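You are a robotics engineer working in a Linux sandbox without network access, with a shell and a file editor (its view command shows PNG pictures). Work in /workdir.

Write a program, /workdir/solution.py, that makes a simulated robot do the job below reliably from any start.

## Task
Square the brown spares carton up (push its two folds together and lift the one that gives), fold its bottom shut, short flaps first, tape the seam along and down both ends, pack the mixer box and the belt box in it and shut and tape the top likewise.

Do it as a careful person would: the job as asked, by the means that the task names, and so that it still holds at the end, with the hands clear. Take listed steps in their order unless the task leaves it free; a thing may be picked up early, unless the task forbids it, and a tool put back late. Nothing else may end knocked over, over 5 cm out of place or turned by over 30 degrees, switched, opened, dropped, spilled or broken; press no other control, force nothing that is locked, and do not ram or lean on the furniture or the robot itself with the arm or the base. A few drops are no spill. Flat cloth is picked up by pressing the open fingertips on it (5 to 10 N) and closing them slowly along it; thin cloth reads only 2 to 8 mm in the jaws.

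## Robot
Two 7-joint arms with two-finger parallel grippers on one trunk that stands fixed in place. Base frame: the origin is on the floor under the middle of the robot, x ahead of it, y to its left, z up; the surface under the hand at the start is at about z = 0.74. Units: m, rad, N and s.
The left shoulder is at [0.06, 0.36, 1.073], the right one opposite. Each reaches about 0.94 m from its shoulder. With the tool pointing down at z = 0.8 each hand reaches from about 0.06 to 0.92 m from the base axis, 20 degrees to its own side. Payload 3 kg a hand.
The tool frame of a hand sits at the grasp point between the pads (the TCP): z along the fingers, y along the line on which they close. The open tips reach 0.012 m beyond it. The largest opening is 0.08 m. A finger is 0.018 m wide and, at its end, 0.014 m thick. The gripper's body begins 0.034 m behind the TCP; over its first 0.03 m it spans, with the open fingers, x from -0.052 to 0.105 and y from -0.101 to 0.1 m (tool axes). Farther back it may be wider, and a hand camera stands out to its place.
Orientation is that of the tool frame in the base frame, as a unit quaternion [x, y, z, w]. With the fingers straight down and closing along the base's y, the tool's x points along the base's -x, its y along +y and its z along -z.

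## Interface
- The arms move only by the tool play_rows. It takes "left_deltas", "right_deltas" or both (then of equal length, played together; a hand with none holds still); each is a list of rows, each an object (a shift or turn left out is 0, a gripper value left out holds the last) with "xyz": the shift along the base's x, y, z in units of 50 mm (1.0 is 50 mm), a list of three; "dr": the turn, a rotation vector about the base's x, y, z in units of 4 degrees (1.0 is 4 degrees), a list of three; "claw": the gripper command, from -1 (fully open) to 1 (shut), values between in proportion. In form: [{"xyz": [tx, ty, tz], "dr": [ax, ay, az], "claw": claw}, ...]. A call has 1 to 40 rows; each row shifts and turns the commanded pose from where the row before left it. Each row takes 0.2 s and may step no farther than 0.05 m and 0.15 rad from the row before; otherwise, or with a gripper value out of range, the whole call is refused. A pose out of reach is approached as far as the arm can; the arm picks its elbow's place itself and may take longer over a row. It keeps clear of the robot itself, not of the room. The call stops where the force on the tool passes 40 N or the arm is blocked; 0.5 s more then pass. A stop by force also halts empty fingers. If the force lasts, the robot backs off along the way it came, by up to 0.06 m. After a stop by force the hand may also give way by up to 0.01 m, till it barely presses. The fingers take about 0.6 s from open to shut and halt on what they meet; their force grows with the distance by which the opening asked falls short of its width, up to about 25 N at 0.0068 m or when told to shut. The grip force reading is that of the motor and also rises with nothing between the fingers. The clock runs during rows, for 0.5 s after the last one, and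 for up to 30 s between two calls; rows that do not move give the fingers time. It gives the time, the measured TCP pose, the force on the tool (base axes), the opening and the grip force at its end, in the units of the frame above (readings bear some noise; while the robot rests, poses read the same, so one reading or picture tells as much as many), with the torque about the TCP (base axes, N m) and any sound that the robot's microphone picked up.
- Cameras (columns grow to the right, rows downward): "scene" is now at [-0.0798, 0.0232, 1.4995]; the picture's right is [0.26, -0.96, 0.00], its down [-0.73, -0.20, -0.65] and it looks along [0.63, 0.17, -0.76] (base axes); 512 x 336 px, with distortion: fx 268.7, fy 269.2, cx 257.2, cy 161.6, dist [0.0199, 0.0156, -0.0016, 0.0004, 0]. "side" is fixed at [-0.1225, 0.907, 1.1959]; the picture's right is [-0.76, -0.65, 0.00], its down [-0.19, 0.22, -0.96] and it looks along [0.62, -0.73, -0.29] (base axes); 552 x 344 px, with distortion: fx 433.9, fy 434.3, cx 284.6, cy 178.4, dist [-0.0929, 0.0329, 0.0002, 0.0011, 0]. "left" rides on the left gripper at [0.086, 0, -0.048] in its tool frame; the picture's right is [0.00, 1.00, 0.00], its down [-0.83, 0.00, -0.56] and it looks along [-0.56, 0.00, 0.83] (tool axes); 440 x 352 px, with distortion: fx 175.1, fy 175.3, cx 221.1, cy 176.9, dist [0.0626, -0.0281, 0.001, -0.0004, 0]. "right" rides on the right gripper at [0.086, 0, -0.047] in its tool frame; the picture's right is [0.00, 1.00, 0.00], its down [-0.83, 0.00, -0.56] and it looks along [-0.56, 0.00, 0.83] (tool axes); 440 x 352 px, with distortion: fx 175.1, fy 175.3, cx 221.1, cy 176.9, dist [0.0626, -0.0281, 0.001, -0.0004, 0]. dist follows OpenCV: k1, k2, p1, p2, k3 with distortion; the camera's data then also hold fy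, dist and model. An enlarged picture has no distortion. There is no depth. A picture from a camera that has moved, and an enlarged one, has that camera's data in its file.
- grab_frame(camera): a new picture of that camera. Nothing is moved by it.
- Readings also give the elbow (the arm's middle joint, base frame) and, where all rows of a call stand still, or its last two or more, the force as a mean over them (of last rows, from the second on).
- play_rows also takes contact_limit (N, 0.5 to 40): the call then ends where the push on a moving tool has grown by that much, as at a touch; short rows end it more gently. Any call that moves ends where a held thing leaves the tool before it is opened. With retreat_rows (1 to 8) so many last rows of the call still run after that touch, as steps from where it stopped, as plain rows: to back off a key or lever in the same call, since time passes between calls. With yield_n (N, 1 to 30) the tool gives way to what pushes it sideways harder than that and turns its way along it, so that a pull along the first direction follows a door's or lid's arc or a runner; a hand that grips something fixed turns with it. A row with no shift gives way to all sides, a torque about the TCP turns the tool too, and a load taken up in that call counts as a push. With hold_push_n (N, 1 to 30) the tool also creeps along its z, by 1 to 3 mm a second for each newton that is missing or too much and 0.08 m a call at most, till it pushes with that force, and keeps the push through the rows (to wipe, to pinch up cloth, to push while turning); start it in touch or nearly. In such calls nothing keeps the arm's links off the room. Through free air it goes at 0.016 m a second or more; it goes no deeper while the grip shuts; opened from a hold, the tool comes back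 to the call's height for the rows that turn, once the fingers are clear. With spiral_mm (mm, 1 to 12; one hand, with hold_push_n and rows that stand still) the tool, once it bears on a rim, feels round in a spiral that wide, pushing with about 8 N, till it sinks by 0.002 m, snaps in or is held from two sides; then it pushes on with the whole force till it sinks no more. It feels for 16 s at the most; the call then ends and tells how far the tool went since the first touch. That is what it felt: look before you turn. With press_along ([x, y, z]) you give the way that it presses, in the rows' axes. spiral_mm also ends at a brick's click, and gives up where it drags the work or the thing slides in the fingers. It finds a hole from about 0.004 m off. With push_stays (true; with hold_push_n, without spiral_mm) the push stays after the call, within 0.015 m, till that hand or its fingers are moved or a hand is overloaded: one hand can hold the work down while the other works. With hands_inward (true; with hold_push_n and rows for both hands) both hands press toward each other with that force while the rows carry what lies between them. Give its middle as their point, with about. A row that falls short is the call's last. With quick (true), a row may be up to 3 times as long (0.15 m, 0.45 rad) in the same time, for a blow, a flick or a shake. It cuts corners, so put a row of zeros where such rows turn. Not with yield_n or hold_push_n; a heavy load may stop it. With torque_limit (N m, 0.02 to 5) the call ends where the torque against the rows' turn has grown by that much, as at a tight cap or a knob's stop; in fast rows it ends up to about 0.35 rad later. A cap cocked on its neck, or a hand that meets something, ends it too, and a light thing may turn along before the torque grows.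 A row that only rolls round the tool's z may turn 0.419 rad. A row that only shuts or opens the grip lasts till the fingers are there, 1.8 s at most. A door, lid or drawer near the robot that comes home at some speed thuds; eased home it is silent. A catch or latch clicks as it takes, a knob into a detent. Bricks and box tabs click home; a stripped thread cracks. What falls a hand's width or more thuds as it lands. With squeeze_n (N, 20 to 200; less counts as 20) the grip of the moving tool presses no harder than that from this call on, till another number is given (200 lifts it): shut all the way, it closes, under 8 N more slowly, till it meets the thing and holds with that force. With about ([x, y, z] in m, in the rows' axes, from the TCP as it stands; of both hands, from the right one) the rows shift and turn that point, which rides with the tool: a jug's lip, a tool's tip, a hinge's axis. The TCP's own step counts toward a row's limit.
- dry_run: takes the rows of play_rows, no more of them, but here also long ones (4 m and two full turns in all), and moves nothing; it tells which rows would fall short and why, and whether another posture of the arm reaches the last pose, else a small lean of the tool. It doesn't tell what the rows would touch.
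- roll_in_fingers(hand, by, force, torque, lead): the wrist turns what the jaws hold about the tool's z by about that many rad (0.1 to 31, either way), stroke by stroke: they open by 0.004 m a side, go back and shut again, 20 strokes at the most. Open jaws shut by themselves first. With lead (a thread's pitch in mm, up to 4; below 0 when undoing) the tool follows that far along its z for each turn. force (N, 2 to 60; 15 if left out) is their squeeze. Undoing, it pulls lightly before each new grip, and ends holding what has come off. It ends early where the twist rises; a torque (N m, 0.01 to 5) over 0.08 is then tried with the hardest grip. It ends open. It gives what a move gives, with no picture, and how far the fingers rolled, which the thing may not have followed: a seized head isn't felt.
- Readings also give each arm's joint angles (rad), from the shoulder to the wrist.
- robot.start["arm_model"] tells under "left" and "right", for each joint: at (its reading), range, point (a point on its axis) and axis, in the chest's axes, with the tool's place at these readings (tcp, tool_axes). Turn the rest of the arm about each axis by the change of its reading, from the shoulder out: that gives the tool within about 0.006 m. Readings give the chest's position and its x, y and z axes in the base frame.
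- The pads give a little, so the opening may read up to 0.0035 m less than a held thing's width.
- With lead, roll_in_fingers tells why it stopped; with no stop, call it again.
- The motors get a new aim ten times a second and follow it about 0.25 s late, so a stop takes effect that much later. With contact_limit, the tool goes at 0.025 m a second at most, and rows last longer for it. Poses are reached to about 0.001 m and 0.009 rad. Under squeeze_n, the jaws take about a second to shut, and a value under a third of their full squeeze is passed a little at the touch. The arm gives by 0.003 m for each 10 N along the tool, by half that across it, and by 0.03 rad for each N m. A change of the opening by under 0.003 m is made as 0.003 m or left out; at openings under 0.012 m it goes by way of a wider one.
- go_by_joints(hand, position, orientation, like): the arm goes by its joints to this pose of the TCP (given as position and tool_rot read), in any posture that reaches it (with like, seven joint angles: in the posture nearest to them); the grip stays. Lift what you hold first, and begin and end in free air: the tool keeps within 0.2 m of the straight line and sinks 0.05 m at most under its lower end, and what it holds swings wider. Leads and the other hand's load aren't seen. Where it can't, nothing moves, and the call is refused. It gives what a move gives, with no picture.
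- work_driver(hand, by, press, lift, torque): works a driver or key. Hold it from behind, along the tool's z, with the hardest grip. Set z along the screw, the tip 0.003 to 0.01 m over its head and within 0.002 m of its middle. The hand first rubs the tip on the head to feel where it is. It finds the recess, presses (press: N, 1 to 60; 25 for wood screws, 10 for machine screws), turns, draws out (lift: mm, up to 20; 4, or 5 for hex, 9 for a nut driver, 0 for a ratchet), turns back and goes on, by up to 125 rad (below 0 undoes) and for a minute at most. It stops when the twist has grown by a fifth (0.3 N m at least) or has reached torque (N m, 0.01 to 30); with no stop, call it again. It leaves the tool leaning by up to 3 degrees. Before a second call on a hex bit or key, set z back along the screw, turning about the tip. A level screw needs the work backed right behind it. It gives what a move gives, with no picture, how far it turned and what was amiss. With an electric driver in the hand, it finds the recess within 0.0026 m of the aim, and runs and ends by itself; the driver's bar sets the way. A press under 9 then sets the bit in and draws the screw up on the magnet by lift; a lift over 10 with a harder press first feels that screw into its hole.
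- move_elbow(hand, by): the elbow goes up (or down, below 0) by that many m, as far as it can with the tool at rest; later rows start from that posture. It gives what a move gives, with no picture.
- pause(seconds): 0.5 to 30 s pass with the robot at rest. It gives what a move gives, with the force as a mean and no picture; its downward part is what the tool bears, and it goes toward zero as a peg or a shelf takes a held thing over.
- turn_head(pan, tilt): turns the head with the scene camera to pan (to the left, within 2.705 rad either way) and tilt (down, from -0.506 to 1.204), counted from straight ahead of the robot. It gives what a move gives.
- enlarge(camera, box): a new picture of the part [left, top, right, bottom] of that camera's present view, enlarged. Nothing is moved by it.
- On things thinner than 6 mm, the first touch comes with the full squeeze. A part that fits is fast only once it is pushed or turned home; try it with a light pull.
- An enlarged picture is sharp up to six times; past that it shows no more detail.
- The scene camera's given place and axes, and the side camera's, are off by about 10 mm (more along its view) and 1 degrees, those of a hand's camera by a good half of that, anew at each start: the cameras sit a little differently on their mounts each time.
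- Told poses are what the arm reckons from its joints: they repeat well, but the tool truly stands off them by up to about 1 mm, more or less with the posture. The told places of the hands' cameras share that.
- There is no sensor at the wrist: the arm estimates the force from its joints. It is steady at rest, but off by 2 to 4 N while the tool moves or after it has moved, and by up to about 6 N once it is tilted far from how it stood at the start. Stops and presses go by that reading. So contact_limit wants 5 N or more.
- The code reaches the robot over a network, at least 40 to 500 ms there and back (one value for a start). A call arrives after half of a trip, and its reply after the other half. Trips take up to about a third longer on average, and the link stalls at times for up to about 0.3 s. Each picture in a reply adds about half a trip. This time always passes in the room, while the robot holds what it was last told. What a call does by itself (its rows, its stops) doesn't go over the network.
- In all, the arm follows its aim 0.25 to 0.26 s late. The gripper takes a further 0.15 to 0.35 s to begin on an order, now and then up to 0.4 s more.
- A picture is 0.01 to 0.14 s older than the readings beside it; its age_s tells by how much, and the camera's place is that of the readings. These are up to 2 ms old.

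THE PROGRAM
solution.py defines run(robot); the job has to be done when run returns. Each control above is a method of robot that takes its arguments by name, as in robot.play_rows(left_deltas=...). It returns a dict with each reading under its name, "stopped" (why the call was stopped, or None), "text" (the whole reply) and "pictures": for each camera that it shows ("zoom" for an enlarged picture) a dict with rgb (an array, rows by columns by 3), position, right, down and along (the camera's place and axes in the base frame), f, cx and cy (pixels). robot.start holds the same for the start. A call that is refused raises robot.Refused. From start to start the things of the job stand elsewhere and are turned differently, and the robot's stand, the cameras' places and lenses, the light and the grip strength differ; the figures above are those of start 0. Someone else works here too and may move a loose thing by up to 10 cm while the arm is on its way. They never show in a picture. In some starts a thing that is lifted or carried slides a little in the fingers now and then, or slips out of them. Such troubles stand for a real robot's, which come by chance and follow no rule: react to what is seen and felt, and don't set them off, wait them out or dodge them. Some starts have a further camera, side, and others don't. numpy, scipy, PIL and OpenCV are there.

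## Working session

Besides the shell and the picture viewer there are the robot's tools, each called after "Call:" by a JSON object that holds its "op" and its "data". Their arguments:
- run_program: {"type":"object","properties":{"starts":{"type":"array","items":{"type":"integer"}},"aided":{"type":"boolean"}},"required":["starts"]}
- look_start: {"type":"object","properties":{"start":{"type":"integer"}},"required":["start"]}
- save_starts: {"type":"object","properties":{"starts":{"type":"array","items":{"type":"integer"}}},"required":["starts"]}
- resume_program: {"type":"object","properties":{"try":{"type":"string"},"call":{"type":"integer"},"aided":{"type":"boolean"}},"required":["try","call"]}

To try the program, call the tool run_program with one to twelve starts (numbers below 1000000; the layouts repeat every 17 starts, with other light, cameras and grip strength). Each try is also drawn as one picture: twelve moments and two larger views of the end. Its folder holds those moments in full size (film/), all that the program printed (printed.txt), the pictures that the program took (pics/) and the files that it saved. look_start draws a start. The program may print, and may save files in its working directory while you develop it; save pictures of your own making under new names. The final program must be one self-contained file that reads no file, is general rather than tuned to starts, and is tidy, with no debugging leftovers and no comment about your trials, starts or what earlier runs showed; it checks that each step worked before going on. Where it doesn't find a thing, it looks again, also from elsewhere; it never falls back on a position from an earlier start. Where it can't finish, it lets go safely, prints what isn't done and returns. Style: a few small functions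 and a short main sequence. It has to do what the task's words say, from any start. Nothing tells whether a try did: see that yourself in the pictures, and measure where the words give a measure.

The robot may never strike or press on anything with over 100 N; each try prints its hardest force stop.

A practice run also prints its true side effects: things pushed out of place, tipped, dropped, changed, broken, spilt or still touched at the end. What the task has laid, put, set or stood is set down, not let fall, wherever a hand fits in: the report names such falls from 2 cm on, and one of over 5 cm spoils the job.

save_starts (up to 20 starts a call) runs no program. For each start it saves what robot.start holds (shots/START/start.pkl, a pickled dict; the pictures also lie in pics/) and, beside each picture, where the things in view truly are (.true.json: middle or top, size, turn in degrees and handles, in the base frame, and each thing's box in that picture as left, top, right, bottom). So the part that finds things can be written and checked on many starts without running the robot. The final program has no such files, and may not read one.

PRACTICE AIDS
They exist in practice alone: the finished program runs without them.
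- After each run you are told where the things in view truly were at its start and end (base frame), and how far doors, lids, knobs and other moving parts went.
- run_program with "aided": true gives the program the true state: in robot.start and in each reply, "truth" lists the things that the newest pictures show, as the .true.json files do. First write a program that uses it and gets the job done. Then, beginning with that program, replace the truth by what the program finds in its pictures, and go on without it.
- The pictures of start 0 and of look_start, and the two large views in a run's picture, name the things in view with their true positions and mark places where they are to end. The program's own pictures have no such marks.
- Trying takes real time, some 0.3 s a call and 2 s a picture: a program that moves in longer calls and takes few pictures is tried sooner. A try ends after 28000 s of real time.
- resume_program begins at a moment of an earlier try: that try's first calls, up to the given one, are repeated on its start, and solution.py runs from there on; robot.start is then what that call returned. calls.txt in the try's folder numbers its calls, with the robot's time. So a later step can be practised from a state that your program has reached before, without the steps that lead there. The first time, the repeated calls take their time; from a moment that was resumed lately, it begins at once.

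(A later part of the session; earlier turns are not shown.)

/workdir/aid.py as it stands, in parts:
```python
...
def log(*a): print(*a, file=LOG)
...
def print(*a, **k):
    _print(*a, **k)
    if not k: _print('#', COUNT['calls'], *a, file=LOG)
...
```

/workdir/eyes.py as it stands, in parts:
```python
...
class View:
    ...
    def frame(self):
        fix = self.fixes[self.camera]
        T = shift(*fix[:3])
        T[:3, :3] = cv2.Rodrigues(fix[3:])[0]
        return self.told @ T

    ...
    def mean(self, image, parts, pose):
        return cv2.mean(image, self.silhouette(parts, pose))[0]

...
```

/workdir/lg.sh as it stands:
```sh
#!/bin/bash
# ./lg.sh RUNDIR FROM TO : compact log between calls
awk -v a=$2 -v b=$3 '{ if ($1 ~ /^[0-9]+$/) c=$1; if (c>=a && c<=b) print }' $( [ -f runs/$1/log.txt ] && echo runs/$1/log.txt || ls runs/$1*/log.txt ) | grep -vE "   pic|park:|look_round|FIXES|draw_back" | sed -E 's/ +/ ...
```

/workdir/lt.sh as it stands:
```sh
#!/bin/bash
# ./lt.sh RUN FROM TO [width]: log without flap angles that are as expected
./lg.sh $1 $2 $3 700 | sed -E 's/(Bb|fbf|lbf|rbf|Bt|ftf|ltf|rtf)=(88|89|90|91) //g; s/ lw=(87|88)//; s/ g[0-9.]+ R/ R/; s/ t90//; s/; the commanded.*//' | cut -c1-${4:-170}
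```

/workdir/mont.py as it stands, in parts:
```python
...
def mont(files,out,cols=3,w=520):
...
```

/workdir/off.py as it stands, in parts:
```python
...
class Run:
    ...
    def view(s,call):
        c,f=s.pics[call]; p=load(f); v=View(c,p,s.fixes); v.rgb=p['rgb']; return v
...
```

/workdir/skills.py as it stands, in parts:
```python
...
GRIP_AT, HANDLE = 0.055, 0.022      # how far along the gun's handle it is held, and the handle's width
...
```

```bash
cd /workdir; ./lt.sh 067_start43 150 240 210; echo; ./lt.sh 067_start43 365 400 210
```

```text
 fit tape gun s OK [.45 -.515] 33.5 [] (287, 1.0, .002, 15750, .46) err(-2.4 1.4 -.5)
152 pick:515 t352 R[.498 -.485 .84 ] F[0 2 -1] g80.0 | Bb=53 fbf=53 [.502, -.18, .866] y24 
 fit tape gun r OK [.454 -.515] 34.5 [] (159, .77, .025, 9452, .41) err(.8 -.2 .5)
154 pick:517 t356 R[.501 -.484 .768] F[0 2 -1] g80.0 | Bb=53 fbf=53 [.502, -.18, .866] y24 
155 grip:154 t357 R[.501 -.484 .768] F[-1 1 0] g22.0 | GUN h[57 -1 -2] sag.3 tw-.2 Bb=53 fbf=53 [.502, -.18, .866] y24 
 handle slope -.7 grip 40
157 tape_seam:851 t362 R[.501 -.483 1.103] F[0 1 -5] g22.0 | GUN h[57 -1 -2] sag.4 tw.1 Bb=53 fbf=53 [.502, -.18, .866] y24 
158 tape_seam:852 t365 R[.517 -.353 1.133] F[2 2 -2] g.0 thud | Bb=53 fbf=53 [.502, -.18, .866] y24 STOP in row 9 (right hand): the held thing left the tool
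# 158 Trouble: stopped in row 9 (right hand): the held thing left the tool
159 let_go:193 t366 L[.5 .24 1.092] F[1 -1 -1] g75.0 | Bb=53 fbf=53 [.502, -.18, .866] y24 
160 let_go:194 t367 L[.5 .24 1.092] F[1 -1 -1] g75.0 | Bb=53 fbf=53 [.502, -.18, .866] y24 
161 let_go:195 t368 L[.5 .24 1.092] F[1 0 -1] g75.0 | Bb=53 fbf=53 [.502, -.18, .866] y24 
162 let_go:193 t369 R[.517 -.353 1.133] F[1 1 -2] g75.6 | Bb=53 fbf=53 [.502, -.18, .866] y24 
163 let_go:194 t370 R[.517 -.353 1.133] F[2 2 -2] g75.6 | Bb=53 fbf=53 [.502, -.18, .866] y24 
164 let_go:195 t371 R[.517 -.353 1.133] F[2 2 -2] g75.6 | Bb=53 fbf=53 [.502, -.18, .866] y24 
 fit carton slr OK [.474 -.109] 23.8 [2 90 90 88 88] (361, .71, .006, 54759, .36) err(-.6 -.3 -.2)
 fit carton slr OK [.473 -.109] 24.0 [3 88 88 56 57] (417, .81, .006, 55545, .38) err(-1.4 -.2 -.0)
 mark ['scene', 'left', 'right'] tape .0
 fit tape gun s OK [.361 -.318] -28.0 [] (139, .87, .002, 6470, .34) err(.2 -3.1 -.0)
176 pick:515 t391 R[.409 -.343 .84 ] F[0 2 0] g80.0 | Bb=53 fbf=53 [.502, -.18, .866] y24 
 fit tape gun r OK [.362 -.317] -27.4 [] (212, .86, .016, 12450, .55) err(1.2 -1.8 .6)
178 pick:517 t395 R[.411 -.343 .767] F[1 2 0] g80.0 | Bb=53 fbf=53 [.502, -.18, .866] y24 
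179 grip:154 t397 R[.411 -.343 .767] F[1 2 0] g22.0 | GUN h[56 1 -2] sag-.4 tw-.8 Bb=53 fbf=53 [.502, -.18, .866] y24 
 handle slope -.5 grip 40
181 tape_seam:851 t402 R[.41 -.343 1.104] F[0 2 -5] g22.0 | GUN h[57 0 -6] sag4.3 tw-.0 Bb=53 fbf=53 [.502, -.18, .866] y24 
182 tape_seam:852 t408 R[.552 -.073 1.2 ] F[0 4 -6] g22.0 | GUN h[57 -1 -6] sag4.5 tw.6 Bb=53 fbf=53 [.502, -.18, .866] y24 
 handle slope 4.9 grip 40
 fit carton s OK [.473 -.11 ] 23.4 [2 90 90 90 90] (250, .89, .003, 38364, .5) err(-1.6 -.9 -.6)
185 run_tape:832 t410 R[.634 -.038 1.121] F[2 3 -4] g22.0 | GUN h[57 0 -6] sag4.2 tw-.4 Bb=53 fbf=53 [.502, -.18, .866] y24 
186 run_tape:833 t414 L[.415 -.135 .988] F[0 -1 1] g64.8 | GUN h[57 -1 -6] sag4.6 tw.5 Bb=53 fbf=53 [.502, -.18, .866] y24 
187 run_tape:834 t417 L[.416 -.135 .932] F[1 0 15] g64.2 | GUN h[57 -1 -6] sag4.6 tw.5 [.502, -.18, .866] y24 
188 catch:795 t418 R[.64 -.035 1.053] F[2 4 -4] g22.0 | GUN h[57 0 -6] sag4.0 tw.3 [.502, -.18, .866] y24 
189 catch:797 t422 R[.62 -.045 1.063] F[6 5 -6] g22.0 rip | GUN h[57 -1 -6] sag4.4 tw.6 [.501, -.181, .867] y24 
190 catch:799 t424 R[.617 -.046 1.098] F[7 6 -3] g22.0 rip | GUN h[57 -2 -6] sag4.6 tw1.1 [.501, -.181, .867] y24 
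191 run_tape:836 t427 R[.606 -.05 1.105] F[1 4 0] g22.0 rip | GUN h[57 0 -6] sag4.7 tw.1 [.502, -.181, .866] y24 
192 feel_top:806 t428 R[.603 -.051 1.104] F[3 5 4] g22.0 | GUN h[57 -1 -6] sag4.6 tw.5 [.502, -.181, .866] y24 
193 run_tape:838 t430 R[.585 -.059 1.104] F[3 3 6] g22.0 rip | GUN h[57 0 -6] sag4.8 tw-.0 [.502, -.181, .866] y24 
194 run_tape:839 t434 L[.464 -.039 .944] F[0 1 1] g64.8 | GUN h[57 0 -6] sag4.1 tw-.1 [.502, -.18, .866] y24 
195 run_tape:840 t437 L[.464 -.04 .933] F[-3 1 19] g65.1 | GUN h[57 0 -6] sag4.5 tw-.2 [.502, -.181, .866] y24 
196 run_tape:841 t444 R[.41 -.139 1.108] F[1 4 8] g22.0 rip, rip, rip, rip, rip | GUN h[57 0 -6] sag4.5 tw-.3 [.502, -.181, .866] y24 
197 run_tape:842 t453 R[.306 -.184 1.092] F[0 3 -5] g22.0 | GUN h[57 0 -5] sag4.1 tw.0 [.503, -.181, .866] y24 
198 run_tape:842 t458 R[.253 -.209 1.051] F[-2 2 -4] g22.0 rip | GUN h[56 1 -6] sag4.5 tw-.8 [.503, -.181, .866] y24 
199 run_tape:843 t462 R[.259 -.206 1.014] F[-5 0 -4] g22.3 rip, rip | GUN h[56 2 -6] sag4.4 tw-1.8 [.505, -.18, .866] y24 
200 cut:818 t464 R[.271 -.2 1.024] F[-5 0 -4] g22.6 | GUN h[56 3 -6] sag4.3 tw-2.1 [.505, -.18, .866] y24 
201 cut:818 t466 R[.279 -.197 1.03 ] F[-4 1 -7] g22.6 snap | GUN h[56 3 -6] sag4.6 tw-2.3 [.506, -.18, .867] y25 
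202 cut:821 t468 R[.245 -.212 1.031] F[1 2 -3] g22.3 | GUN h[56 1 -6] sag4.4 tw-1.0 [.506, -.18, .866] y25 
203 leave:826 t470 R[.227 -.221 1.031] F[10 3 -4] g22.3 | GUN h[55 2 -8] sag6.4 tw-1.0 [.506, -.18, .866] y25 right hand out of reach, approached as far as the arm can: row 1 (row 1: the arm would meet the robo
# 203 Trouble: a pose was out of reach
204 let_go:193 t471 L[.466 -.04 .934] F[0 1 3] g74.7 | GUN h[55 2 -8] sag6.6 tw-.9 [.504, -.181, .866] y25 
205 let_go:194 t473 L[.445 .003 .991] F[0 0 -1] g75.0 | GUN h[55 2 -8] sag6.7 tw-.9 [.504, -.181, .866] y25 
206 let_go:195 t474 L[.445 .003 1.054] F[-1 0 -1] g75.0 | GUN h[55 2 -8] sag7.0 tw-1.3 [.504, -.181, .866] y25 
207 put_back:169 t480 R[.41 -.342 .796] F[0 3 -5] g22.0 | GUN h[54 0 -9] sag7.4 tw-.2 [.504, -.181, .866] y25 
208 set_down:161 t482 R[.41 -.342 .767] F[1 1 -2] g22.0 | GUN h[55 0 -3] sag1.2 tw-.1 [.504, -.181, .866] y25 STOP in row 1 (right hand): the force on the tool passed its limit at 40 N (the readings are from 
209 set_down:164 t485 R[.411 -.342 .767] F[1 2 0] g75.3 | [.504, -.181, .866] y25 
210 let_go:193 t486 R[.411 -.342 .767] F[1 2 0] g75.3 | [.504, -.181, .866] y25 
211 let_go:194 t487 R[.409 -.342 .846] F[1 2 -2] g75.3 | [.504, -.181, .866] y25 
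212 let_go:195 t489 R[.409 -.341 1.06 ] F[0 2 -1] g75.3 | [.504, -.181, .866] y25 
 fit carton slr OK [.472 -.11 ] 25.9 [3 90 90 86 89] (378, .71, .008, 57048, .37) err(-1.7 .4 .9)
 mark ['scene', 'left', 'right'] tape 1.0
 mark ['scene'] tape 1.0
 mark ['left'] tape 1.0
 fit tape gun s OK [.359 -.32 ] -26.3 [] (145, .88, .002, 6037, .36) err(-.4 -2.9 .7)
225 pick:515 t515 R[.408 -.345 .84 ] F[1 2 -1] g80.0 | [.504, -.181, .866] y25 
 fit tape gun r OK [.362 -.319] -26.2 [] (214, .91, .018, 12530, .55) err(.8 -.3 .8)
227 pick:517 t520 R[.411 -.343 .767] F[1 2 0] g80.0 | [.504, -.181, .866] y25 
228 grip:154 t521 R[.411 -.344 .767] F[1 2 -1] g22.0 | GUN h[56 0 -2] sag.1 tw-.2 [.504, -.181, .866] y25 
229 carry:527 t526 R[.498 -.484 .814] F[1 2 -6] g22.0 | GUN h[56 -1 -2] sag-.0 tw.1 [.504, -.181, .866] y25 
230 set_down:161 t529 R[.499 -.484 .767] F[0 2 -4] g22.0 | GUN h[57 -1 -2] sag.2 tw-.0 [.504, -.181, .866] y25 STOP in row 2 (right hand): the force on the tool changed by as much as was asked
231 set_down:164 t531 R[.499 -.483 .767] F[0 2 -1] g80.0 | [.504, -.181, .866] y25 
===== lay it on its end after call 234 PLACES {'carton': [.485, -.11, -10.0]}
235 lay_on_end:648 t541 L[.369 -.014 .885] F[0 1 -1] R[.483 -.249 .886] F[0 4 -1] g40.0 | [.504, -.181, .866] y25 
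 fit carton s OK [.473 -.112] 25.0 [2 90 90 90 90] (230, .88, .002, 37617, .46) err(-1.6 -.9 -.0)
237 lay_on_end:650 t543 L[.38 -.035 .885] F[0 1 -1] R[.473 -.23 .886] F[1 3 -1] g40.0 | [.504, -.181, .866] y25 
238 lay_on_end:651 t545 L[.387 -.051 .886] F[-3 8 2] R[.467 -.214 .886] F[5 -4 -2] g40.0 | [.504, -.181, .867] y26 
239 lay_on_end:652 t552 L[.482 -.004 .913] F[-4 7 0] R[.561 -.168 .913] F[5 -3 -1] g40.0 | [.538, -.164, .865] y-111 
240 lay_on_end:653 t553 L[.484 -.004 .905] F[-1 6 4] R[.561 -.169 .905] F[3 -5 2] g40.6 | [.537, -.164, .857] y118 t89 

 fit carton slr OK [.488 -.111] 23.6 [-2 88 88 49 49] (575, .96, .005, 45142, .56) err(-1.1 -.4 -.4)
 fit carton slr OK [.488 -.111] 23.5 [-2 88 88 49 47] (582, .97, .006, 45176, .57) err(-1.2 -.3 -.5)
===== tape the top after call 370 PLACES {'carton': [.485, -.11, -10.0]}
 fit tape gun s OK [.45 -.517] 34.2 [] (299, 1.0, .002, 17766, .46) err(-2.8 1.0 .2)
373 pick:515 t877 R[.495 -.486 .84 ] F[0 2 -2] g80.0 | Bt=47 ftf=47 [.522, -.179, .792] y-156 
 fit tape gun r OK [.454 -.515] 35.5 [] (176, .85, .02, 9695, .45) err(1.5 -.3 1.5)
375 pick:517 t882 R[.499 -.483 .767] F[1 2 -1] g80.0 | Bt=47 ftf=47 [.522, -.179, .792] y-156 
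376 grip:154 t883 R[.499 -.483 .767] F[-1 3 3] g22.0 | GUN h[57 0 -2] sag.1 tw-.9 Bt=47 ftf=47 [.522, -.179, .792] y-156 
 handle slope -.3 grip 40
378 tape_seam:851 t888 R[.5 -.484 1.029] F[0 3 -5] g22.0 | GUN h[57 0 -6] sag3.2 tw-.4 Bt=47 ftf=47 [.522, -.179, .792] y-156 
379 tape_seam:852 t895 R[.567 -.078 1.124] F[0 4 -5] g22.0 | GUN h[57 0 -5] sag3.7 tw.1 Bt=47 ftf=47 [.522, -.179, .792] y-156 
 handle slope 3.3 grip 40
 fit carton s OK [.489 -.111] 23.4 [-2 88 88 49 49] (328, .96, .001, 35651, .59) err(-.5 -1.1 -.6)
382 run_tape:832 t898 R[.65 -.042 1.044] F[0 4 -5] g22.0 | GUN h[57 0 -4] sag3.1 tw-.3 Bt=47 ftf=47 [.522, -.179, .792] y-156 
383 run_tape:8332 L[.43 -.137 .913] F[0 0 2] g64.8 | GUN h[57 0 -5] sag3.7 tw-.1 Bt=47 ftf=47 [.522, -.179, .792] y-156 t90 
384 run_tape:8344 L[.431 -.138 .858] F[1 -2 15] g63.9 | GUN h[57 0 -5] sag3.2 tw-.3 [.522, -.179, .792] y-156 t90 
385 catch:7956 R[.655 -.039 .976] F[1 3 -5] g22.0 | GUN h[58 0 -5] sag2.9 tw-.1 [.522, -.179, .792] y-156 t90 
386 catch:7979 R[.635 -.049 .987] F[7 6 -6] g22.0 rip | GUN h[57 -1 -4] sag2.7 tw1.1 [.522, -.179, .792] y-156 t90 
387 catch:799 t912 R[.632 -.05 1.023] F[6 6 -3] g22.3 rip | GUN h[57 -1 -5] sag3.5 tw1.6 [.522, -.179, .792] y-156 
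388 run_tape:836 t915 R[.621 -.054 1.03 ] F[2 5 4] g22.0 rip, rip | GUN h[57 0 -5] sag3.2 tw-.1 [.522, -.179, .792] y-156 
389 feel_top:806 t916 R[.619 -.056 1.03 ] F[3 5 8] g22.0 | GUN h[57 0 -5] sag3.2 tw-.1 [.522, -.179, .792] y-156 
390 run_tape:838 t918 R[.6 -.064 1.03 ] F[3 5 10] g22.0 rip | GUN h[57 0 -5] sag3.7 tw.2 [.522, -.179, .792] y-156 
391 run_tape:839 t922 L[.48 -.041 .869] F[0 0 -1] g64.8 | GUN h[57 0 -5] sag3.4 tw-.4 [.522, -.179, .792] y-156 
392 run_tape:840 t925 L[.48 -.041 .859] F[0 4 16] g64.8 | GUN h[57 0 -5] sag3.4 tw-.4 [.522, -.179, .792] y-156 
393 run_tape:841 t932 R[.425 -.139 1.034] F[2 4 11] g22.0 rip, rip, rip, rip, rip | GUN h[57 0 -6] sag3.8 tw-.3 [.522, -.179, .792] y-156 
394 run_tape:842 t941 R[.321 -.186 1.022] F[-2 2 20] g22.0 | GUN h[57 1 -6] sag4.0 tw.1 [.522, -.179, .792] y-156 
395 run_tape:842 t944 R[.293 -.2 1.006] F[0 3 -1] g22.0 | GUN h[56 1 -5] sag3.2 tw.3 rtf=94 [.522, -.179, .792] y-156 STOP in row 13 (right hand): the force on the tool passed its limit at 40 N (the readings ar
396 leave:826 t948 R[.474 -.116 1.123] F[0 4 -5] g22.0 snap | GUN h[57 0 -6] sag3.6 tw.0 rtf=93 [.522, -.179, .792] y-156 
# 396 Trouble: stopped in row 13 (right hand): the force on the tool passed its limit at 40 N (the readings are from after the stop)
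397 let_go:193 t949 L[.48 -.04 .86] F[0 1 0] g74.7 | GUN h[57 0 -6] sag3.6 tw.0 rtf=92 [.522, -.179, .792] y-156 
398 let_go:194 t951 L[.462 .002 .925] F[0 1 0] g74.7 | GUN h[57 0 -5] sag3.6 tw-.1 [.522, -.179, .792] y-156 
399 let_go:195 t953 L[.462 .002 1.059] F[0 0 -1] g74.7 | GUN h[57 0 -5] sag3.3 tw.6 [.522, -.179, .792] y-156 
400 put_back:169 t959 R[.499 -.483 .798] F[0 2 -6] g22.0 | GUN h[57 0 -6] sag3.6 tw.1 [.522, -.179, .792] y-156 
```

```bash
cd /workdir; ./lt.sh 067_start48 150 182 200; echo; ./lt.sh 067_start48 495 530 200; tail -n 12 runs/067_start43/printed.txt; ls runs/067_start43
```

```text
 fit carton slr OK [.484 -.111] 23.0 [1 88 88 59 58] (465, .87, .007, 51740, .44) err(-1.7 1.3 .0)
 fit carton slr OK [.484 -.111] 23.1 [1 88 88 50 57] (441, .87, .012, 51495, .41) err(-1.9 1.1 .1)
===== tape the bottom after call 150 PLACES {'carton': [.495, -.11, -10.0]}
 fit tape gun s OK [.404 -.533] 22.7 [] (222, 1.0, .002, 8946, .39) err(-2.6 .3 -.3)
153 pick:515 t369 R[.456 -.512 .84 ] F[0 0 1] g80.1 | Bb=53 fbf=53 [.513, -.183, .866] y23 
 fit tape gun r OK [.407 -.532] 23.4 [] (192, .92, .015, 8373, .5) err(.3 -.3 .4)
155 pick:517 t374 R[.458 -.51 .768] F[0 0 2] g80.1 | Bb=53 fbf=53 [.513, -.183, .866] y23 
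156 grip:154 t376 R[.458 -.51 .768] F[0 -1 2] g21.9 | GUN h[56 0 -1] sag-.3 tw-.1 Bb=53 fbf=53 [.513, -.183, .866] y23 
 handle slope -1.9 grip 38
158 tape_seam:851 t381 R[.459 -.511 1.103] F[1 0 -5] g21.9 | GUN h[57 0 21] sag.0 tw-.3 Bb=53 fbf=53 [.513, -.183, .866] y23 
159 tape_seam:852 t387 R[.561 -.079 1.201] F[-1 -1 -5] g21.9 | GUN h[56 -1 20] sag.1 tw-.1 Bb=53 fbf=53 [.513, -.183, .866] y23 
 handle slope -18.0 grip 38
 fit carton s OK [.484 -.111] 23.0 [2 88 88 60 52] (247, .98, .003, 35379, .47) err(-2.0 .9 -.0)
162 run_tape:832 t390 R[.644 -.044 1.121] F[-1 -1 -4] g21.9 | GUN h[56 0 20] sag.4 tw-.4 Bb=53 fbf=53 [.513, -.183, .866] y23 
163 run_tape:833 t394 L[.426 -.135 .988] F[1 1 0] g65.1 | GUN h[56 0 21] sag-.4 tw-.1 Bb=53 fbf=53 [.513, -.183, .866] y23 
164 run_tape:834 t397 L[.427 -.136 .932] F[2 3 10] g64.2 | GUN h[56 0 21] sag-.1 tw-.6 [.513, -.183, .866] y23 
165 catch:795 t398 R[.65 -.041 1.052] F[-1 0 -4] g21.9 | GUN h[57 -1 21] sag.2 tw-.2 [.513, -.183, .866] y23 
166 catch:797 t402 R[.629 -.051 1.063] F[5 2 -5] g22.5 | GUN h[56 -3 22] sag-.7 tw2.6 [.513, -.183, .867] y23 
167 catch:800 t403 R[.65 -.041 1.063] F[-1 0 -3] g21.9 | GUN h[55 0 23] sag-1.8 tw-.2 [.513, -.183, .866] y23 
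168 catch:795 t404 R[.649 -.041 1.053] F[0 -1 -3] g21.9 | GUN h[55 0 22] sag-1.2 tw-.0 [.513, -.183, .866] y23 
169 catch:797 t408 R[.626 -.051 1.063] F[4 2 -6] g22.8 | GUN h[54 -4 22] sag-1.7 tw3.6 [.513, -.183, .867] y23 
170 catch:800 t409 R[.649 -.041 1.063] F[-1 0 -4] g21.9 | GUN h[53 0 23] sag-2.3 tw.2 [.513, -.182, .866] y23 
171 catch:795 t410 R[.649 -.041 1.053] F[-1 1 -4] g21.9 | GUN h[54 0 23] sag-2.6 tw.0 [.513, -.182, .866] y23 
172 catch:797 t414 R[.624 -.053 1.063] F[6 2 -5] g23.1 | GUN h[53 -4 24] sag-2.6 tw4.5 [.513, -.182, .867] y23 
173 catch:800 t415 R[.649 -.041 1.062] F[-2 0 -4] g21.9 | GUN h[52 -1 25] sag-4.5 tw.1 [.513, -.182, .866] y23 
174 leave:826 t418 R[.605 -.059 1.201] F[0 1 -4] g21.9 | GUN h[49 0 27] sag-6.7 tw.1 [.513, -.182, .866] y23 
# 174 Trouble: the tape does not catch
175 let_go:193 t420 L[.427 -.137 .939] F[0 2 5] g75.0 | GUN h[49 -1 27] sag-6.6 tw.2 Bb=80 fbf=80 ftf=1 [.514, -.184, .866] y23 
176 let_go:194 t422 L[.411 -.141 1.004] F[1 1 -1] g75.3 | GUN h[49 0 27] sag-6.5 tw-.4 Bb=53 fbf=53 [.51, -.184, .866] y23 
177 let_go:195 t423 L[.411 -.141 1.055] F[2 2 -1] g75.3 | GUN h[49 0 27] sag-6.5 tw-.4 Bb=53 fbf=53 [.51, -.184, .866] y23 
178 put_back:169 t430 R[.458 -.51 .797] F[-1 -1 -2] g21.9 | GUN h[49 -1 28] sag-7.0 tw.1 Bb=53 fbf=53 [.51, -.184, .866] y23 
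179 set_down:161 t431 R[.458 -.512 .79 ] F[1 0 -2] g21.9 | GUN h[50 -1 27] sag-6.2 tw.1 Bb=53 fbf=53 [.51, -.184, .866] y23 STOP in row 1 (right hand): the force on the tool changed by as much as was 
# 179 Cut short: something is in the way of setting down
180 let_go:193 t433 R[.459 -.511 .79 ] F[0 0 1] g74.7 | Bb=53 fbf=53 [.51, -.184, .866] y23 
181 let_go:194 t434 R[.458 -.511 .87 ] F[-1 0 0] g74.7 | Bb=53 fbf=53 [.51, -.184, .866] y23 
182 let_go:195 t436 R[.459 -.511 1.06 ] F[1 0 -1] g74.7 | Bb=53 fbf=53 [.51, -.184, .866] y23 

495 pick:515 t1185 R[.421 -.376 .84 ] F[0 1 1] g80.1 | [.451, -.213, .792] y-161 
 fit tape gun r OK [.369 -.389] 14.0 [] (181, .9, .021, 8742, .47) err(.7 -.8 1.0)
497 pick:517 t1189 R[.423 -.375 .767] F[0 0 0] g80.1 | [.451, -.213, .792] y-161 
498 grip:154 t1191 R[.423 -.375 .767] F[0 0 0] g21.9 | GUN h[57 -1 -2] sag.2 tw-.2 [.451, -.213, .792] y-161 
 handle slope -.9 grip 38
500 tape_seam:851 t1196 R[.422 -.375 1.03 ] F[1 -1 -4] g21.9 | GUN h[56 0 -2] sag.5 tw-.2 [.451, -.213, .792] y-161 
501 tape_seam:852 t1203 R[.504 -.115 1.125] F[-1 -1 -4] g21.9 | GUN h[56 -1 -2] sag.1 tw.3 [.451, -.213, .792] y-161 
 handle slope -1.7 grip 38
 fit carton s OK [.422 -.142] 18.4 [-3 90 90 90 90] (305, .97, .001, 34502, .62) err(-1.9 .2 -.6)
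504 run_tape:832 t1206 R[.589 -.086 1.045] F[-1 0 -4] g21.9 | GUN h[56 0 -3] sag.8 tw.0 [.451, -.213, .792] y-161 
505 run_tape:833 t1210 L[.361 -.161 .914] F[1 2 0] g64.8 | GUN h[56 0 -3] sag.4 tw-.6 [.451, -.213, .792] y-161 
506 run_tape:834 t1212 L[.361 -.161 .858] F[-1 6 13] g64.8 | GUN h[56 0 -3] sag.4 tw-.5 [.451, -.213, .792] y-161 
507 catch:795 t1214 R[.595 -.084 .978] F[-1 0 -3] g21.9 | GUN h[56 0 -2] sag.4 tw-.1 [.451, -.213, .792] y-161 
508 catch:797 t1217 R[.573 -.092 .988] F[5 2 -6] g22.2 rip | GUN h[55 -1 -3] sag.1 tw1.1 [.451, -.213, .792] y-162 
509 catch:799 t1220 R[.57 -.093 1.022] F[5 2 -4] g22.5 rip | GUN h[55 -2 -3] sag.4 tw2.5 [.451, -.214, .792] y-162 
510 run_tape:836 t1223 R[.56 -.096 1.032] F[0 1 7] g21.9 rip, rip | GUN h[55 0 -3] sag.2 tw-.4 [.451, -.214, .792] y-162 
511 feel_top:806 t1224 R[.557 -.097 1.032] F[1 0 10] g21.9 | GUN h[56 0 -2] sag-.3 tw-.6 [.451, -.214, .792] y-162 
512 run_tape:838 t1226 R[.538 -.103 1.032] F[2 1 10] g21.9 rip | GUN h[56 -1 -3] sag.1 tw.3 [.451, -.214, .792] y-162 
513 run_tape:839 t1230 L[.419 -.071 .87 ] F[1 0 -1] g64.8 | GUN h[55 0 -3] sag.4 tw-.6 [.451, -.214, .792] y-162 
514 run_tape:840 t1233 L[.419 -.071 .859] F[0 0 15] g64.8 | GUN h[55 0 -3] sag.5 tw-.6 [.451, -.214, .792] y-162 
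515 run_tape:841 t1240 R[.356 -.163 1.035] F[2 0 12] g21.9 rip, rip, rip, rip, rip | GUN h[55 0 -2] sag.1 tw-.5 [.451, -.214, .792] y-162 
516 run_tape:842 t1249 R[.248 -.2 1.018] F[-2 -1 -3] g21.9 | GUN h[55 0 -2] sag.2 tw-.4 [.451, -.214, .792] y-162 
517 run_tape:842 t1254 R[.224 -.208 .998] F[4 0 -4] g21.9 rip | GUN h[55 1 -3] sag1.1 tw-.9 [.451, -.214, .792] y-162 
518 leave:826 t1255 R[.224 -.208 .998] F[4 0 -4] g21.9 | GUN h[55 1 -3] sag1.1 tw-.9 [.451, -.214, .792] y-162 right hand out of reach, approached as far as the arm can: row 1 (row 1: the arm would me
# 518 Trouble: a pose was out of reach
519 let_go:193 t1257 L[.42 -.071 .86 ] F[0 -1 0] g74.7 | GUN h[56 1 -3] sag1.2 tw-1.0 [.451, -.213, .792] y-162 
520 let_go:194 t1259 L[.405 -.027 .919] F[0 0 -1] g74.7 | GUN h[55 1 -2] sag.6 tw-1.2 [.451, -.213, .792] y-162 
521 let_go:195 t1261 L[.404 -.026 1.053] F[-1 0 -3] g74.7 | GUN h[55 1 -2] sag.6 tw-1.1 [.451, -.213, .792] y-162 
522 put_back:169 t1266 R[.422 -.375 .797] F[1 -1 -3] g21.9 snap | GUN h[56 0 -4] sag3.0 tw-.2 [.489, -.202, .792] y-158 
523 set_down:161 t1269 R[.422 -.375 .767] F[0 -1 -2] g21.9 | GUN h[56 0 -2] sag.9 tw-.3 [.489, -.202, .792] y-158 STOP in row 1 (right hand): the force on the tool changed by as much as was asked
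524 set_down:164 t1270 R[.422 -.375 .768] F[1 -1 1] g75.0 | [.489, -.202, .792] y-158 
525 let_go:193 t1271 R[.422 -.375 .768] F[1 -1 1] g75.0 | [.489, -.202, .792] y-158 
526 let_go:194 t1273 R[.421 -.375 .847] F[0 0 0] g75.0 | [.489, -.202, .792] y-158 
527 let_go:195 t1275 R[.42 -.376 1.059] F[0 1 0] g75.0 | [.489, -.202, .792] y-158 
# 528 Cut short: a pose was out of reach
Trouble: stopped in row 9 (right hand): the held thing left the tool; the commanded pose is now the measured one
Trouble: a pose was out of reach
Trouble: stopped in row 13 (right hand): the force on the tool passed its limit at 40 N (the readings are from after the stop); the commanded pose is now the measured one
The carton is packed, shut and taped.
calls.txt
film
film.png
log.txt
pics
printed.txt
solution.py
```

```bash
cd /workdir; cat off.py; ls runs/067_start48/pics | head -100 | tr '\n' ' '; cat mont.py
```

```text
"""offline helpers: views of a run by call number"""
import json,re,glob,sys,ast
exec(open('core.py').read()+open('eyes.py').read()+open('skills.py').read())
from vis import load
from mont import mont
np.set_printoptions(precision=3,suppress=True,linewidth=200)
class Run:
    def __init__(s,d,fixes=None):
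        s.d=sorted(glob.glob('runs/%s*'%d))[0]; s.log=open(s.d+'/log.txt').read()
        f=re.findall(r'FIXES (\{.*\})',s.log); s.fixes={k:np.array(v) for k,v in (fixes or ast.literal_eval(f[-1])).items()}
        calls=[(int(a),b) for a,b in re.findall(r'^(\d+) +pic (\w+)',s.log,re.M)][1:]
        s.pics=dict(zip([c for c,_ in calls],zip([b for _,b in calls],sorted(glob.glob(s.d+'/pics/*_zoom.png')))))
    def view(s,call):
        c,f=s.pics[call]; p=load(f); v=View(c,p,s.fixes); v.rgb=p['rgb']; return v
def show(th,V,g):
    r=fit(th,V,g); P,a=fit.last; print(th.name,th.usual,'OK' if r else 'NO',P[:2,3],round(yaw_of(P),1),a.round(),fit.note); return r
def draw(v,parts=None,P=None,paints=('card','tape'),k=1.5):
    im=cv2.resize(v.rgb[...,::-1],None,fx=k,fy=k).copy()
    if parts is not None:
        for h in v.hulls(parts,P): cv2.polylines(im,[np.int32((h*k+(k-1)/2)*16)],True,(0,255,0),1,cv2.LINE_AA,4)
    e=v.edges(paints); e=e[0] if isinstance(e,tuple) else e
    for q in e: cv2.circle(im,(int(q[0]*k+k/2),int(q[1]*k+k/2)),0,(0,0,255),-1)
    return im
def pad(ims,w=660,h=530):
    out=[]
    for im in ims:
        s=min(w/im.shape[1],h/im.shape[0]); im=cv2.resize(im,None,fx=s,fy=s,interpolation=cv2.INTER_AREA); o=np.zeros((h,w,3),np.uint8); o[:im.shape[0],:im.shape[1]]=im[:h,:w]; out.append(o)
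    return out
000_left.json 000_left.png 000_right.json 000_right.png 000_scene.json 000_scene.png 000_side.json 000_side.png 004_scene.json 004_scene.png 005_zoom.json 005_zoom.png 006_zoom.json 006_zoom.png 009_zoom.json 009_zoom.png 010_zoom.json 010_zoom.png 012_zoom.json 012_zoom.png 013_zoom.json 013_zoom.png 019_zoom.json 019_zoom.png 020_zoom.json 020_zoom.png 021_zoom.json 021_zoom.png 023_zoom.json 023_zoom.png 024_zoom.json 024_zoom.png 025_zoom.json 025_zoom.png 026_zoom.json 026_zoom.png 027_zoom.json 027_zoom.png 028_zoom.json 028_zoom.png 029_zoom.json 029_zoom.png 030_zoom.json 030_zoom.png 034_zoom.json 034_zoom.png 045_zoom.json 045_zoom.png 046_zoom.json 046_zoom.png 047_zoom.json 047_zoom.png 050_zoom.json 050_zoom.png 063_zoom.json 063_zoom.png 072_zoom.json 072_zoom.png 073_zoom.json 073_zoom.png 076_zoom.json 076_zoom.png 077_zoom.json 077_zoom.png 079_zoom.json 079_zoom.png 080_zoom.json 080_zoom.png 084_zoom.json 084_zoom.png 087_zoom.json 087_zoom.png 103_zoom.json 103_zoom.png 104_zoom.json 104_zoom.png 107_zoom.json 107_zoom.png 108_zoom.json 108_zoom.png 113_zoom.json 113_zoom.png 123_zoom.json 123_zoom.png 124_zoom.json 124_zoom.png 127_zoom.json 127_zoom.png 128_zoom.json 128_zoom.png 133_zoom.json 133_zoom.png 141_zoom.json 141_zoom.png 142_zoom.json 142_zoom.png 145_zoom.json 145_zoom.png 146_zoom.json 146_zoom.png import sys,cv2,numpy as np
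def mont(files,out,cols=3,w=520):
    ims=[]
    for f in files:
        im=cv2.imread(f) if isinstance(f,str) else f
        s=w/im.shape[1]; im=cv2.resize(im,None,fx=s,fy=s,interpolation=cv2.INTER_CUBIC if s>1 else cv2.INTER_AREA)
        im=cv2.resize(im,(w,im.shape[0]))
        if isinstance(f,str): cv2.putText(im,f.split('/')[-1][:-4],(3,14),0,0.5,(0,255,255),1)
        ims.append(im)
    rows=[]
    for i in range(0,len(ims),cols):
        r=ims[i:i+cols]; h=max(a.shape[0] for a in r)
        r=[np.vstack([a,np.zeros((h-a.shape[0],w,3),np.uint8)]) for a in r]+[np.zeros((h,w,3),np.uint8)]*(cols-len(r))
        rows.append(np.hstack(r))
    cv2.imwrite(out,np.vstack(rows))
if __name__=='__main__':
    mont(sys.argv[3:],'/workdir/pics/m.png',int(sys.argv[1]),int(sys.argv[2]))
```

```bash
cd /workdir; python3 - <<'E'
from off import *
a=Run('067_start48'); b=Run('067_start43')
ims=[a.view(157).rgb,a.view(160).rgb,b.view(180).rgb,b.view(183).rgb]
print(ims[0].shape,a.view(157).f,a.view(157).middle)
mont([np.ascontiguousarray(i[...,::-1]) for i in ims],'pics/m.png',2,560)
E
```

```text
(351, 440, 3) 163.8 [221.1 177.8]
```

View /workdir/pics/m.png

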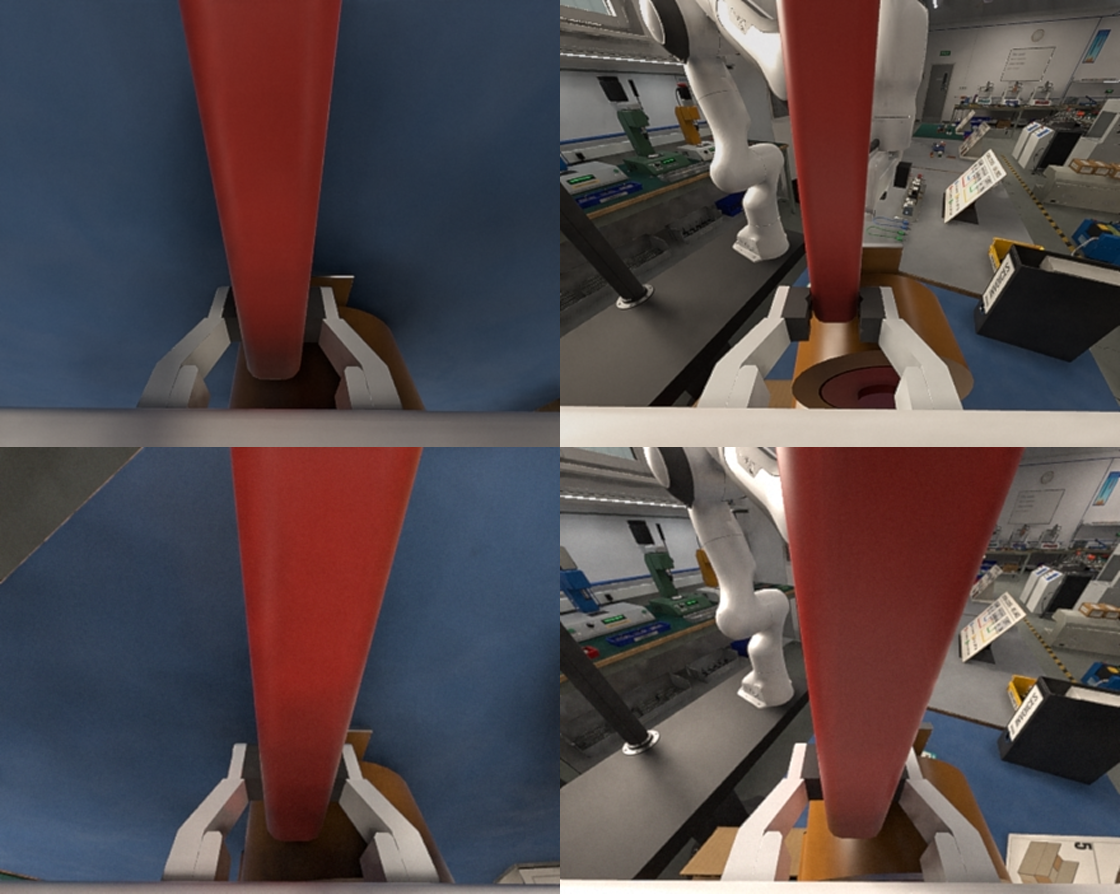

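```bash
cd /workdir; cat > htest.py <<'E'
from off import *
import glob
def handle_line(view):
    rows = np.arange(20, 190)
    patches = cv2.connectedComponents(np.uint8(view.tint[rows, :, 0] > 0.65), connectivity=4)[1]
    widths = (patches == max(1, np.median(patches[:, int(view.middle[0])]))).sum(1)
    line = siegelslopes(widths, rows)
    ends = np.array([[0, row - view.middle[1], view.f, (line[0]*row+line[1]) / HANDLE] for row in (20, 190)]).T
    ends = ends/ends[3]
    M=np.eye(4); M[:3,:3]=np.array([[0,1,0],[-.83,0,-.56],[-.56,0,.83]]).T; M[:3,3]=.086,0,-.047
    x, _, z, _ = M@np.linalg.solve(view.told,view.frame()) @ ends
    k,z0=np.polyfit(x,z,1)
    return -np.degrees(np.arctan(k)), z0*1e3, np.abs(widths-line[0]*rows-line[1]).mean()
from scipy.stats import siegelslopes
for d in sys.argv[1:]:
    r=Run(d); L=r.log.split('\n'); last=None
    for i,l in enumerate(L):
        if 'handle slope' in l:
            c=int(L[i-1].split()[0]); g=re.search(r'GUN h\[ *(\S+) +(\S+) +(\S+)\] sag(\S+)',L[i-2])
            if not g: continue
            hx,hz,sag=float(g[1]),float(g[3]),float(g[4]); z0=hz+hx*np.tan(np.radians(sag))
            m=np.array(handle_line(r.view(c)))
            if 'grip:' in L[i-2]: first=m,sag,z0
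            else: print(d,c,'true dsag %.1f dz %.1f'%(sag-first[1],z0-first[2]),' meas',(m-first[0])[:2].round(1),' abs',first[0].round(1),m.round(1))
E
python3 htest.py 067_start34 067_start43 067_start47 067_start48
```

```text
067_start34 160 true dsag 0.4 dz -1.6  meas [0.9 1.2]  abs [ -1.2 -11.1   0.4] [-0.3 -9.8  1.5]
067_start34 341 true dsag 0.3 dz -0.7  meas [0.6 0.5]  abs [ -1.6 -12.    0.4] [ -0.9 -11.5   1.8]
067_start34 388 true dsag 0.4 dz -0.6  meas [0.9 1. ]  abs [ -2.3 -12.    0.3] [ -1.4 -11.    2. ]
067_start34 435 true dsag 0.1 dz -1.9  meas [-3.6 -5.2]  abs [ -2.5 -12.7   0.4] [ -6.1 -17.9   2.7]
067_start34 480 true dsag 0.4 dz 0.4  meas [2.4 3.2]  abs [ -1.5 -11.9   0.4] [ 1.  -8.7  1.8]
067_start43 183 true dsag 4.9 dz 0.9  meas [ 4.2 -0.8]  abs [ -0.9 -12.2   0.3] [  3.3 -13.    1.4]
067_start43 380 true dsag 3.6 dz 0.6  meas [ 3.3 -0.1]  abs [ -0.3 -12.    0.4] [  3.  -12.1   1.2]
067_start43 424 true dsag 0.0 dz 1.0  meas [ 0. -0.]  abs [ -1.8 -12.    0.3] [ -1.8 -12.    1.8]
067_start47 175 true dsag 0.4 dz -0.6  meas [-0.6 -1.5]  abs [ -0.7 -10.9   0.4] [ -1.3 -12.4   1.2]
067_start47 223 true dsag 4.5 dz -0.8  meas [4.9 0.4]  abs [ -0.8 -12.3   0.3] [  4.1 -11.9   0.7]
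067_start47 254 true dsag 0.2 dz -0.8  meas [-0.4 -1. ]  abs [ -1.3 -12.4   0.3] [ -1.7 -13.4   1.1]
067_start47 284 true dsag 0.0 dz -1.0  meas [ 0.2 -0.1]  abs [ -0.7 -11.7   0.3] [ -0.5 -11.8   1.1]
067_start48 160 true dsag 0.4 dz 21.4  meas [-4.2 18.2]  abs [ -1.1 -11.1   0.4] [-5.3  7.1  1.3]
067_start48 224 true dsag 0.2 dz 0.2  meas [-0.4 -0.2]  abs [ -1.1 -11.6   0.3] [ -1.5 -11.8   1.5]
067_start48 429 true dsag 0.0 dz 0.0  meas [-1. -1.]  abs [ -0.8 -13.3   0.3] [ -1.8 -14.3   1.4]
067_start48 502 true dsag -0.1 dz -0.1  meas [-0.7 -0.9]  abs [ -0.5 -11.1   0.4] [ -1.3 -12.    1.3]
```

```bash
cd /workdir; python3 - <<'E'
s=open('htest.py').read()
a=s.index("    rows = np.arange"); b=s.index("    line = ")
s=s[:a]+'''    rows = np.arange(20, 190)
    red = view.light[rows, :, 0] - view.light[rows, :, 1]
    rise = cv2.GaussianBlur(np.gradient(red, axis=1), (0, 0), 1)
    patches = cv2.connectedComponents(np.uint8(view.tint[rows, :, 0] > 0.65), connectivity=4)[1]
    near = cv2.dilate(np.uint8(patches == max(1, np.median(patches[:, int(view.middle[0])]))), np.ones((1, 9)))
    widths = (rise * near).argmin(1) - (rise * near).argmax(1)
'''+s[b:]
open('htest.py','w').write(s)
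E
python3 htest.py 067_start34 067_start43 067_start47 067_start48
```

```text
067_start34 160 true dsag 0.4 dz -1.6  meas [0.8 0.7]  abs [-0.3 -9.5  0.4] [ 0.5 -8.8  0.7]
067_start34 341 true dsag 0.3 dz -0.7  meas [ 0.3 -0.1]  abs [ -0.3 -10.1   0.4] [ -0.1 -10.2   1.2]
067_start34 388 true dsag 0.4 dz -0.6  meas [0.4 0.2]  abs [ -1.2 -10.1   0.4] [-0.8 -9.9  1.6]
067_start34 435 true dsag 0.1 dz -1.9  meas [ 0.  -0.1]  abs [ -1.2 -10.6   0.3] [ -1.2 -10.6   1.6]
067_start34 480 true dsag 0.4 dz 0.4  meas [0.5 0.6]  abs [-0.3 -9.9  0.3] [ 0.2 -9.3  5.5]
067_start43 183 true dsag 4.9 dz 0.9  meas [ 4.3 -0.8]  abs [ -0.4 -11.5   0.3] [  3.9 -12.3   1.3]
067_start43 380 true dsag 3.6 dz 0.6  meas [ 3.1 -0.4]  abs [ -0.1 -11.7   0.3] [  3.  -12.1   1.3]
067_start43 424 true dsag 0.0 dz 1.0  meas [-0.4 -0.6]  abs [ -1.5 -11.4   0.3] [ -1.8 -12.    1.9]
067_start47 175 true dsag 0.4 dz -0.6  meas [ 0.1 -0.7]  abs [ 0.  -9.7  0.4] [  0.2 -10.4   1. ]
067_start47 223 true dsag 4.5 dz -0.8  meas [ 4.4 -0.6]  abs [ -0.1 -11.2   0.3] [  4.2 -11.8   0.5]
067_start47 254 true dsag 0.2 dz -0.8  meas [ 0.2 -0.2]  abs [ -1.1 -11.9   0.3] [ -0.9 -12.1   1. ]
067_start47 284 true dsag 0.0 dz -1.0  meas [-0.1 -0.4]  abs [ -0.2 -10.8   0.3] [ -0.3 -11.3   0.9]
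067_start48 160 true dsag 0.4 dz 21.4  meas [-0.6 22.3]  abs [ -0.5 -10.    0.3] [-1.1 12.3  0.6]
067_start48 224 true dsag 0.2 dz 0.2  meas [0.2 0. ]  abs [ -0.4 -10.4   0.3] [ -0.2 -10.3   1.4]
067_start48 429 true dsag 0.0 dz 0.0  meas [-0.  -0.1]  abs [ -0.3 -12.5   0.4] [ -0.3 -12.6   1.2]
067_start48 502 true dsag -0.1 dz -0.1  meas [-0.5 -0.7]  abs [  0.2 -10.2   0.3] [ -0.4 -11.    1.3]
```

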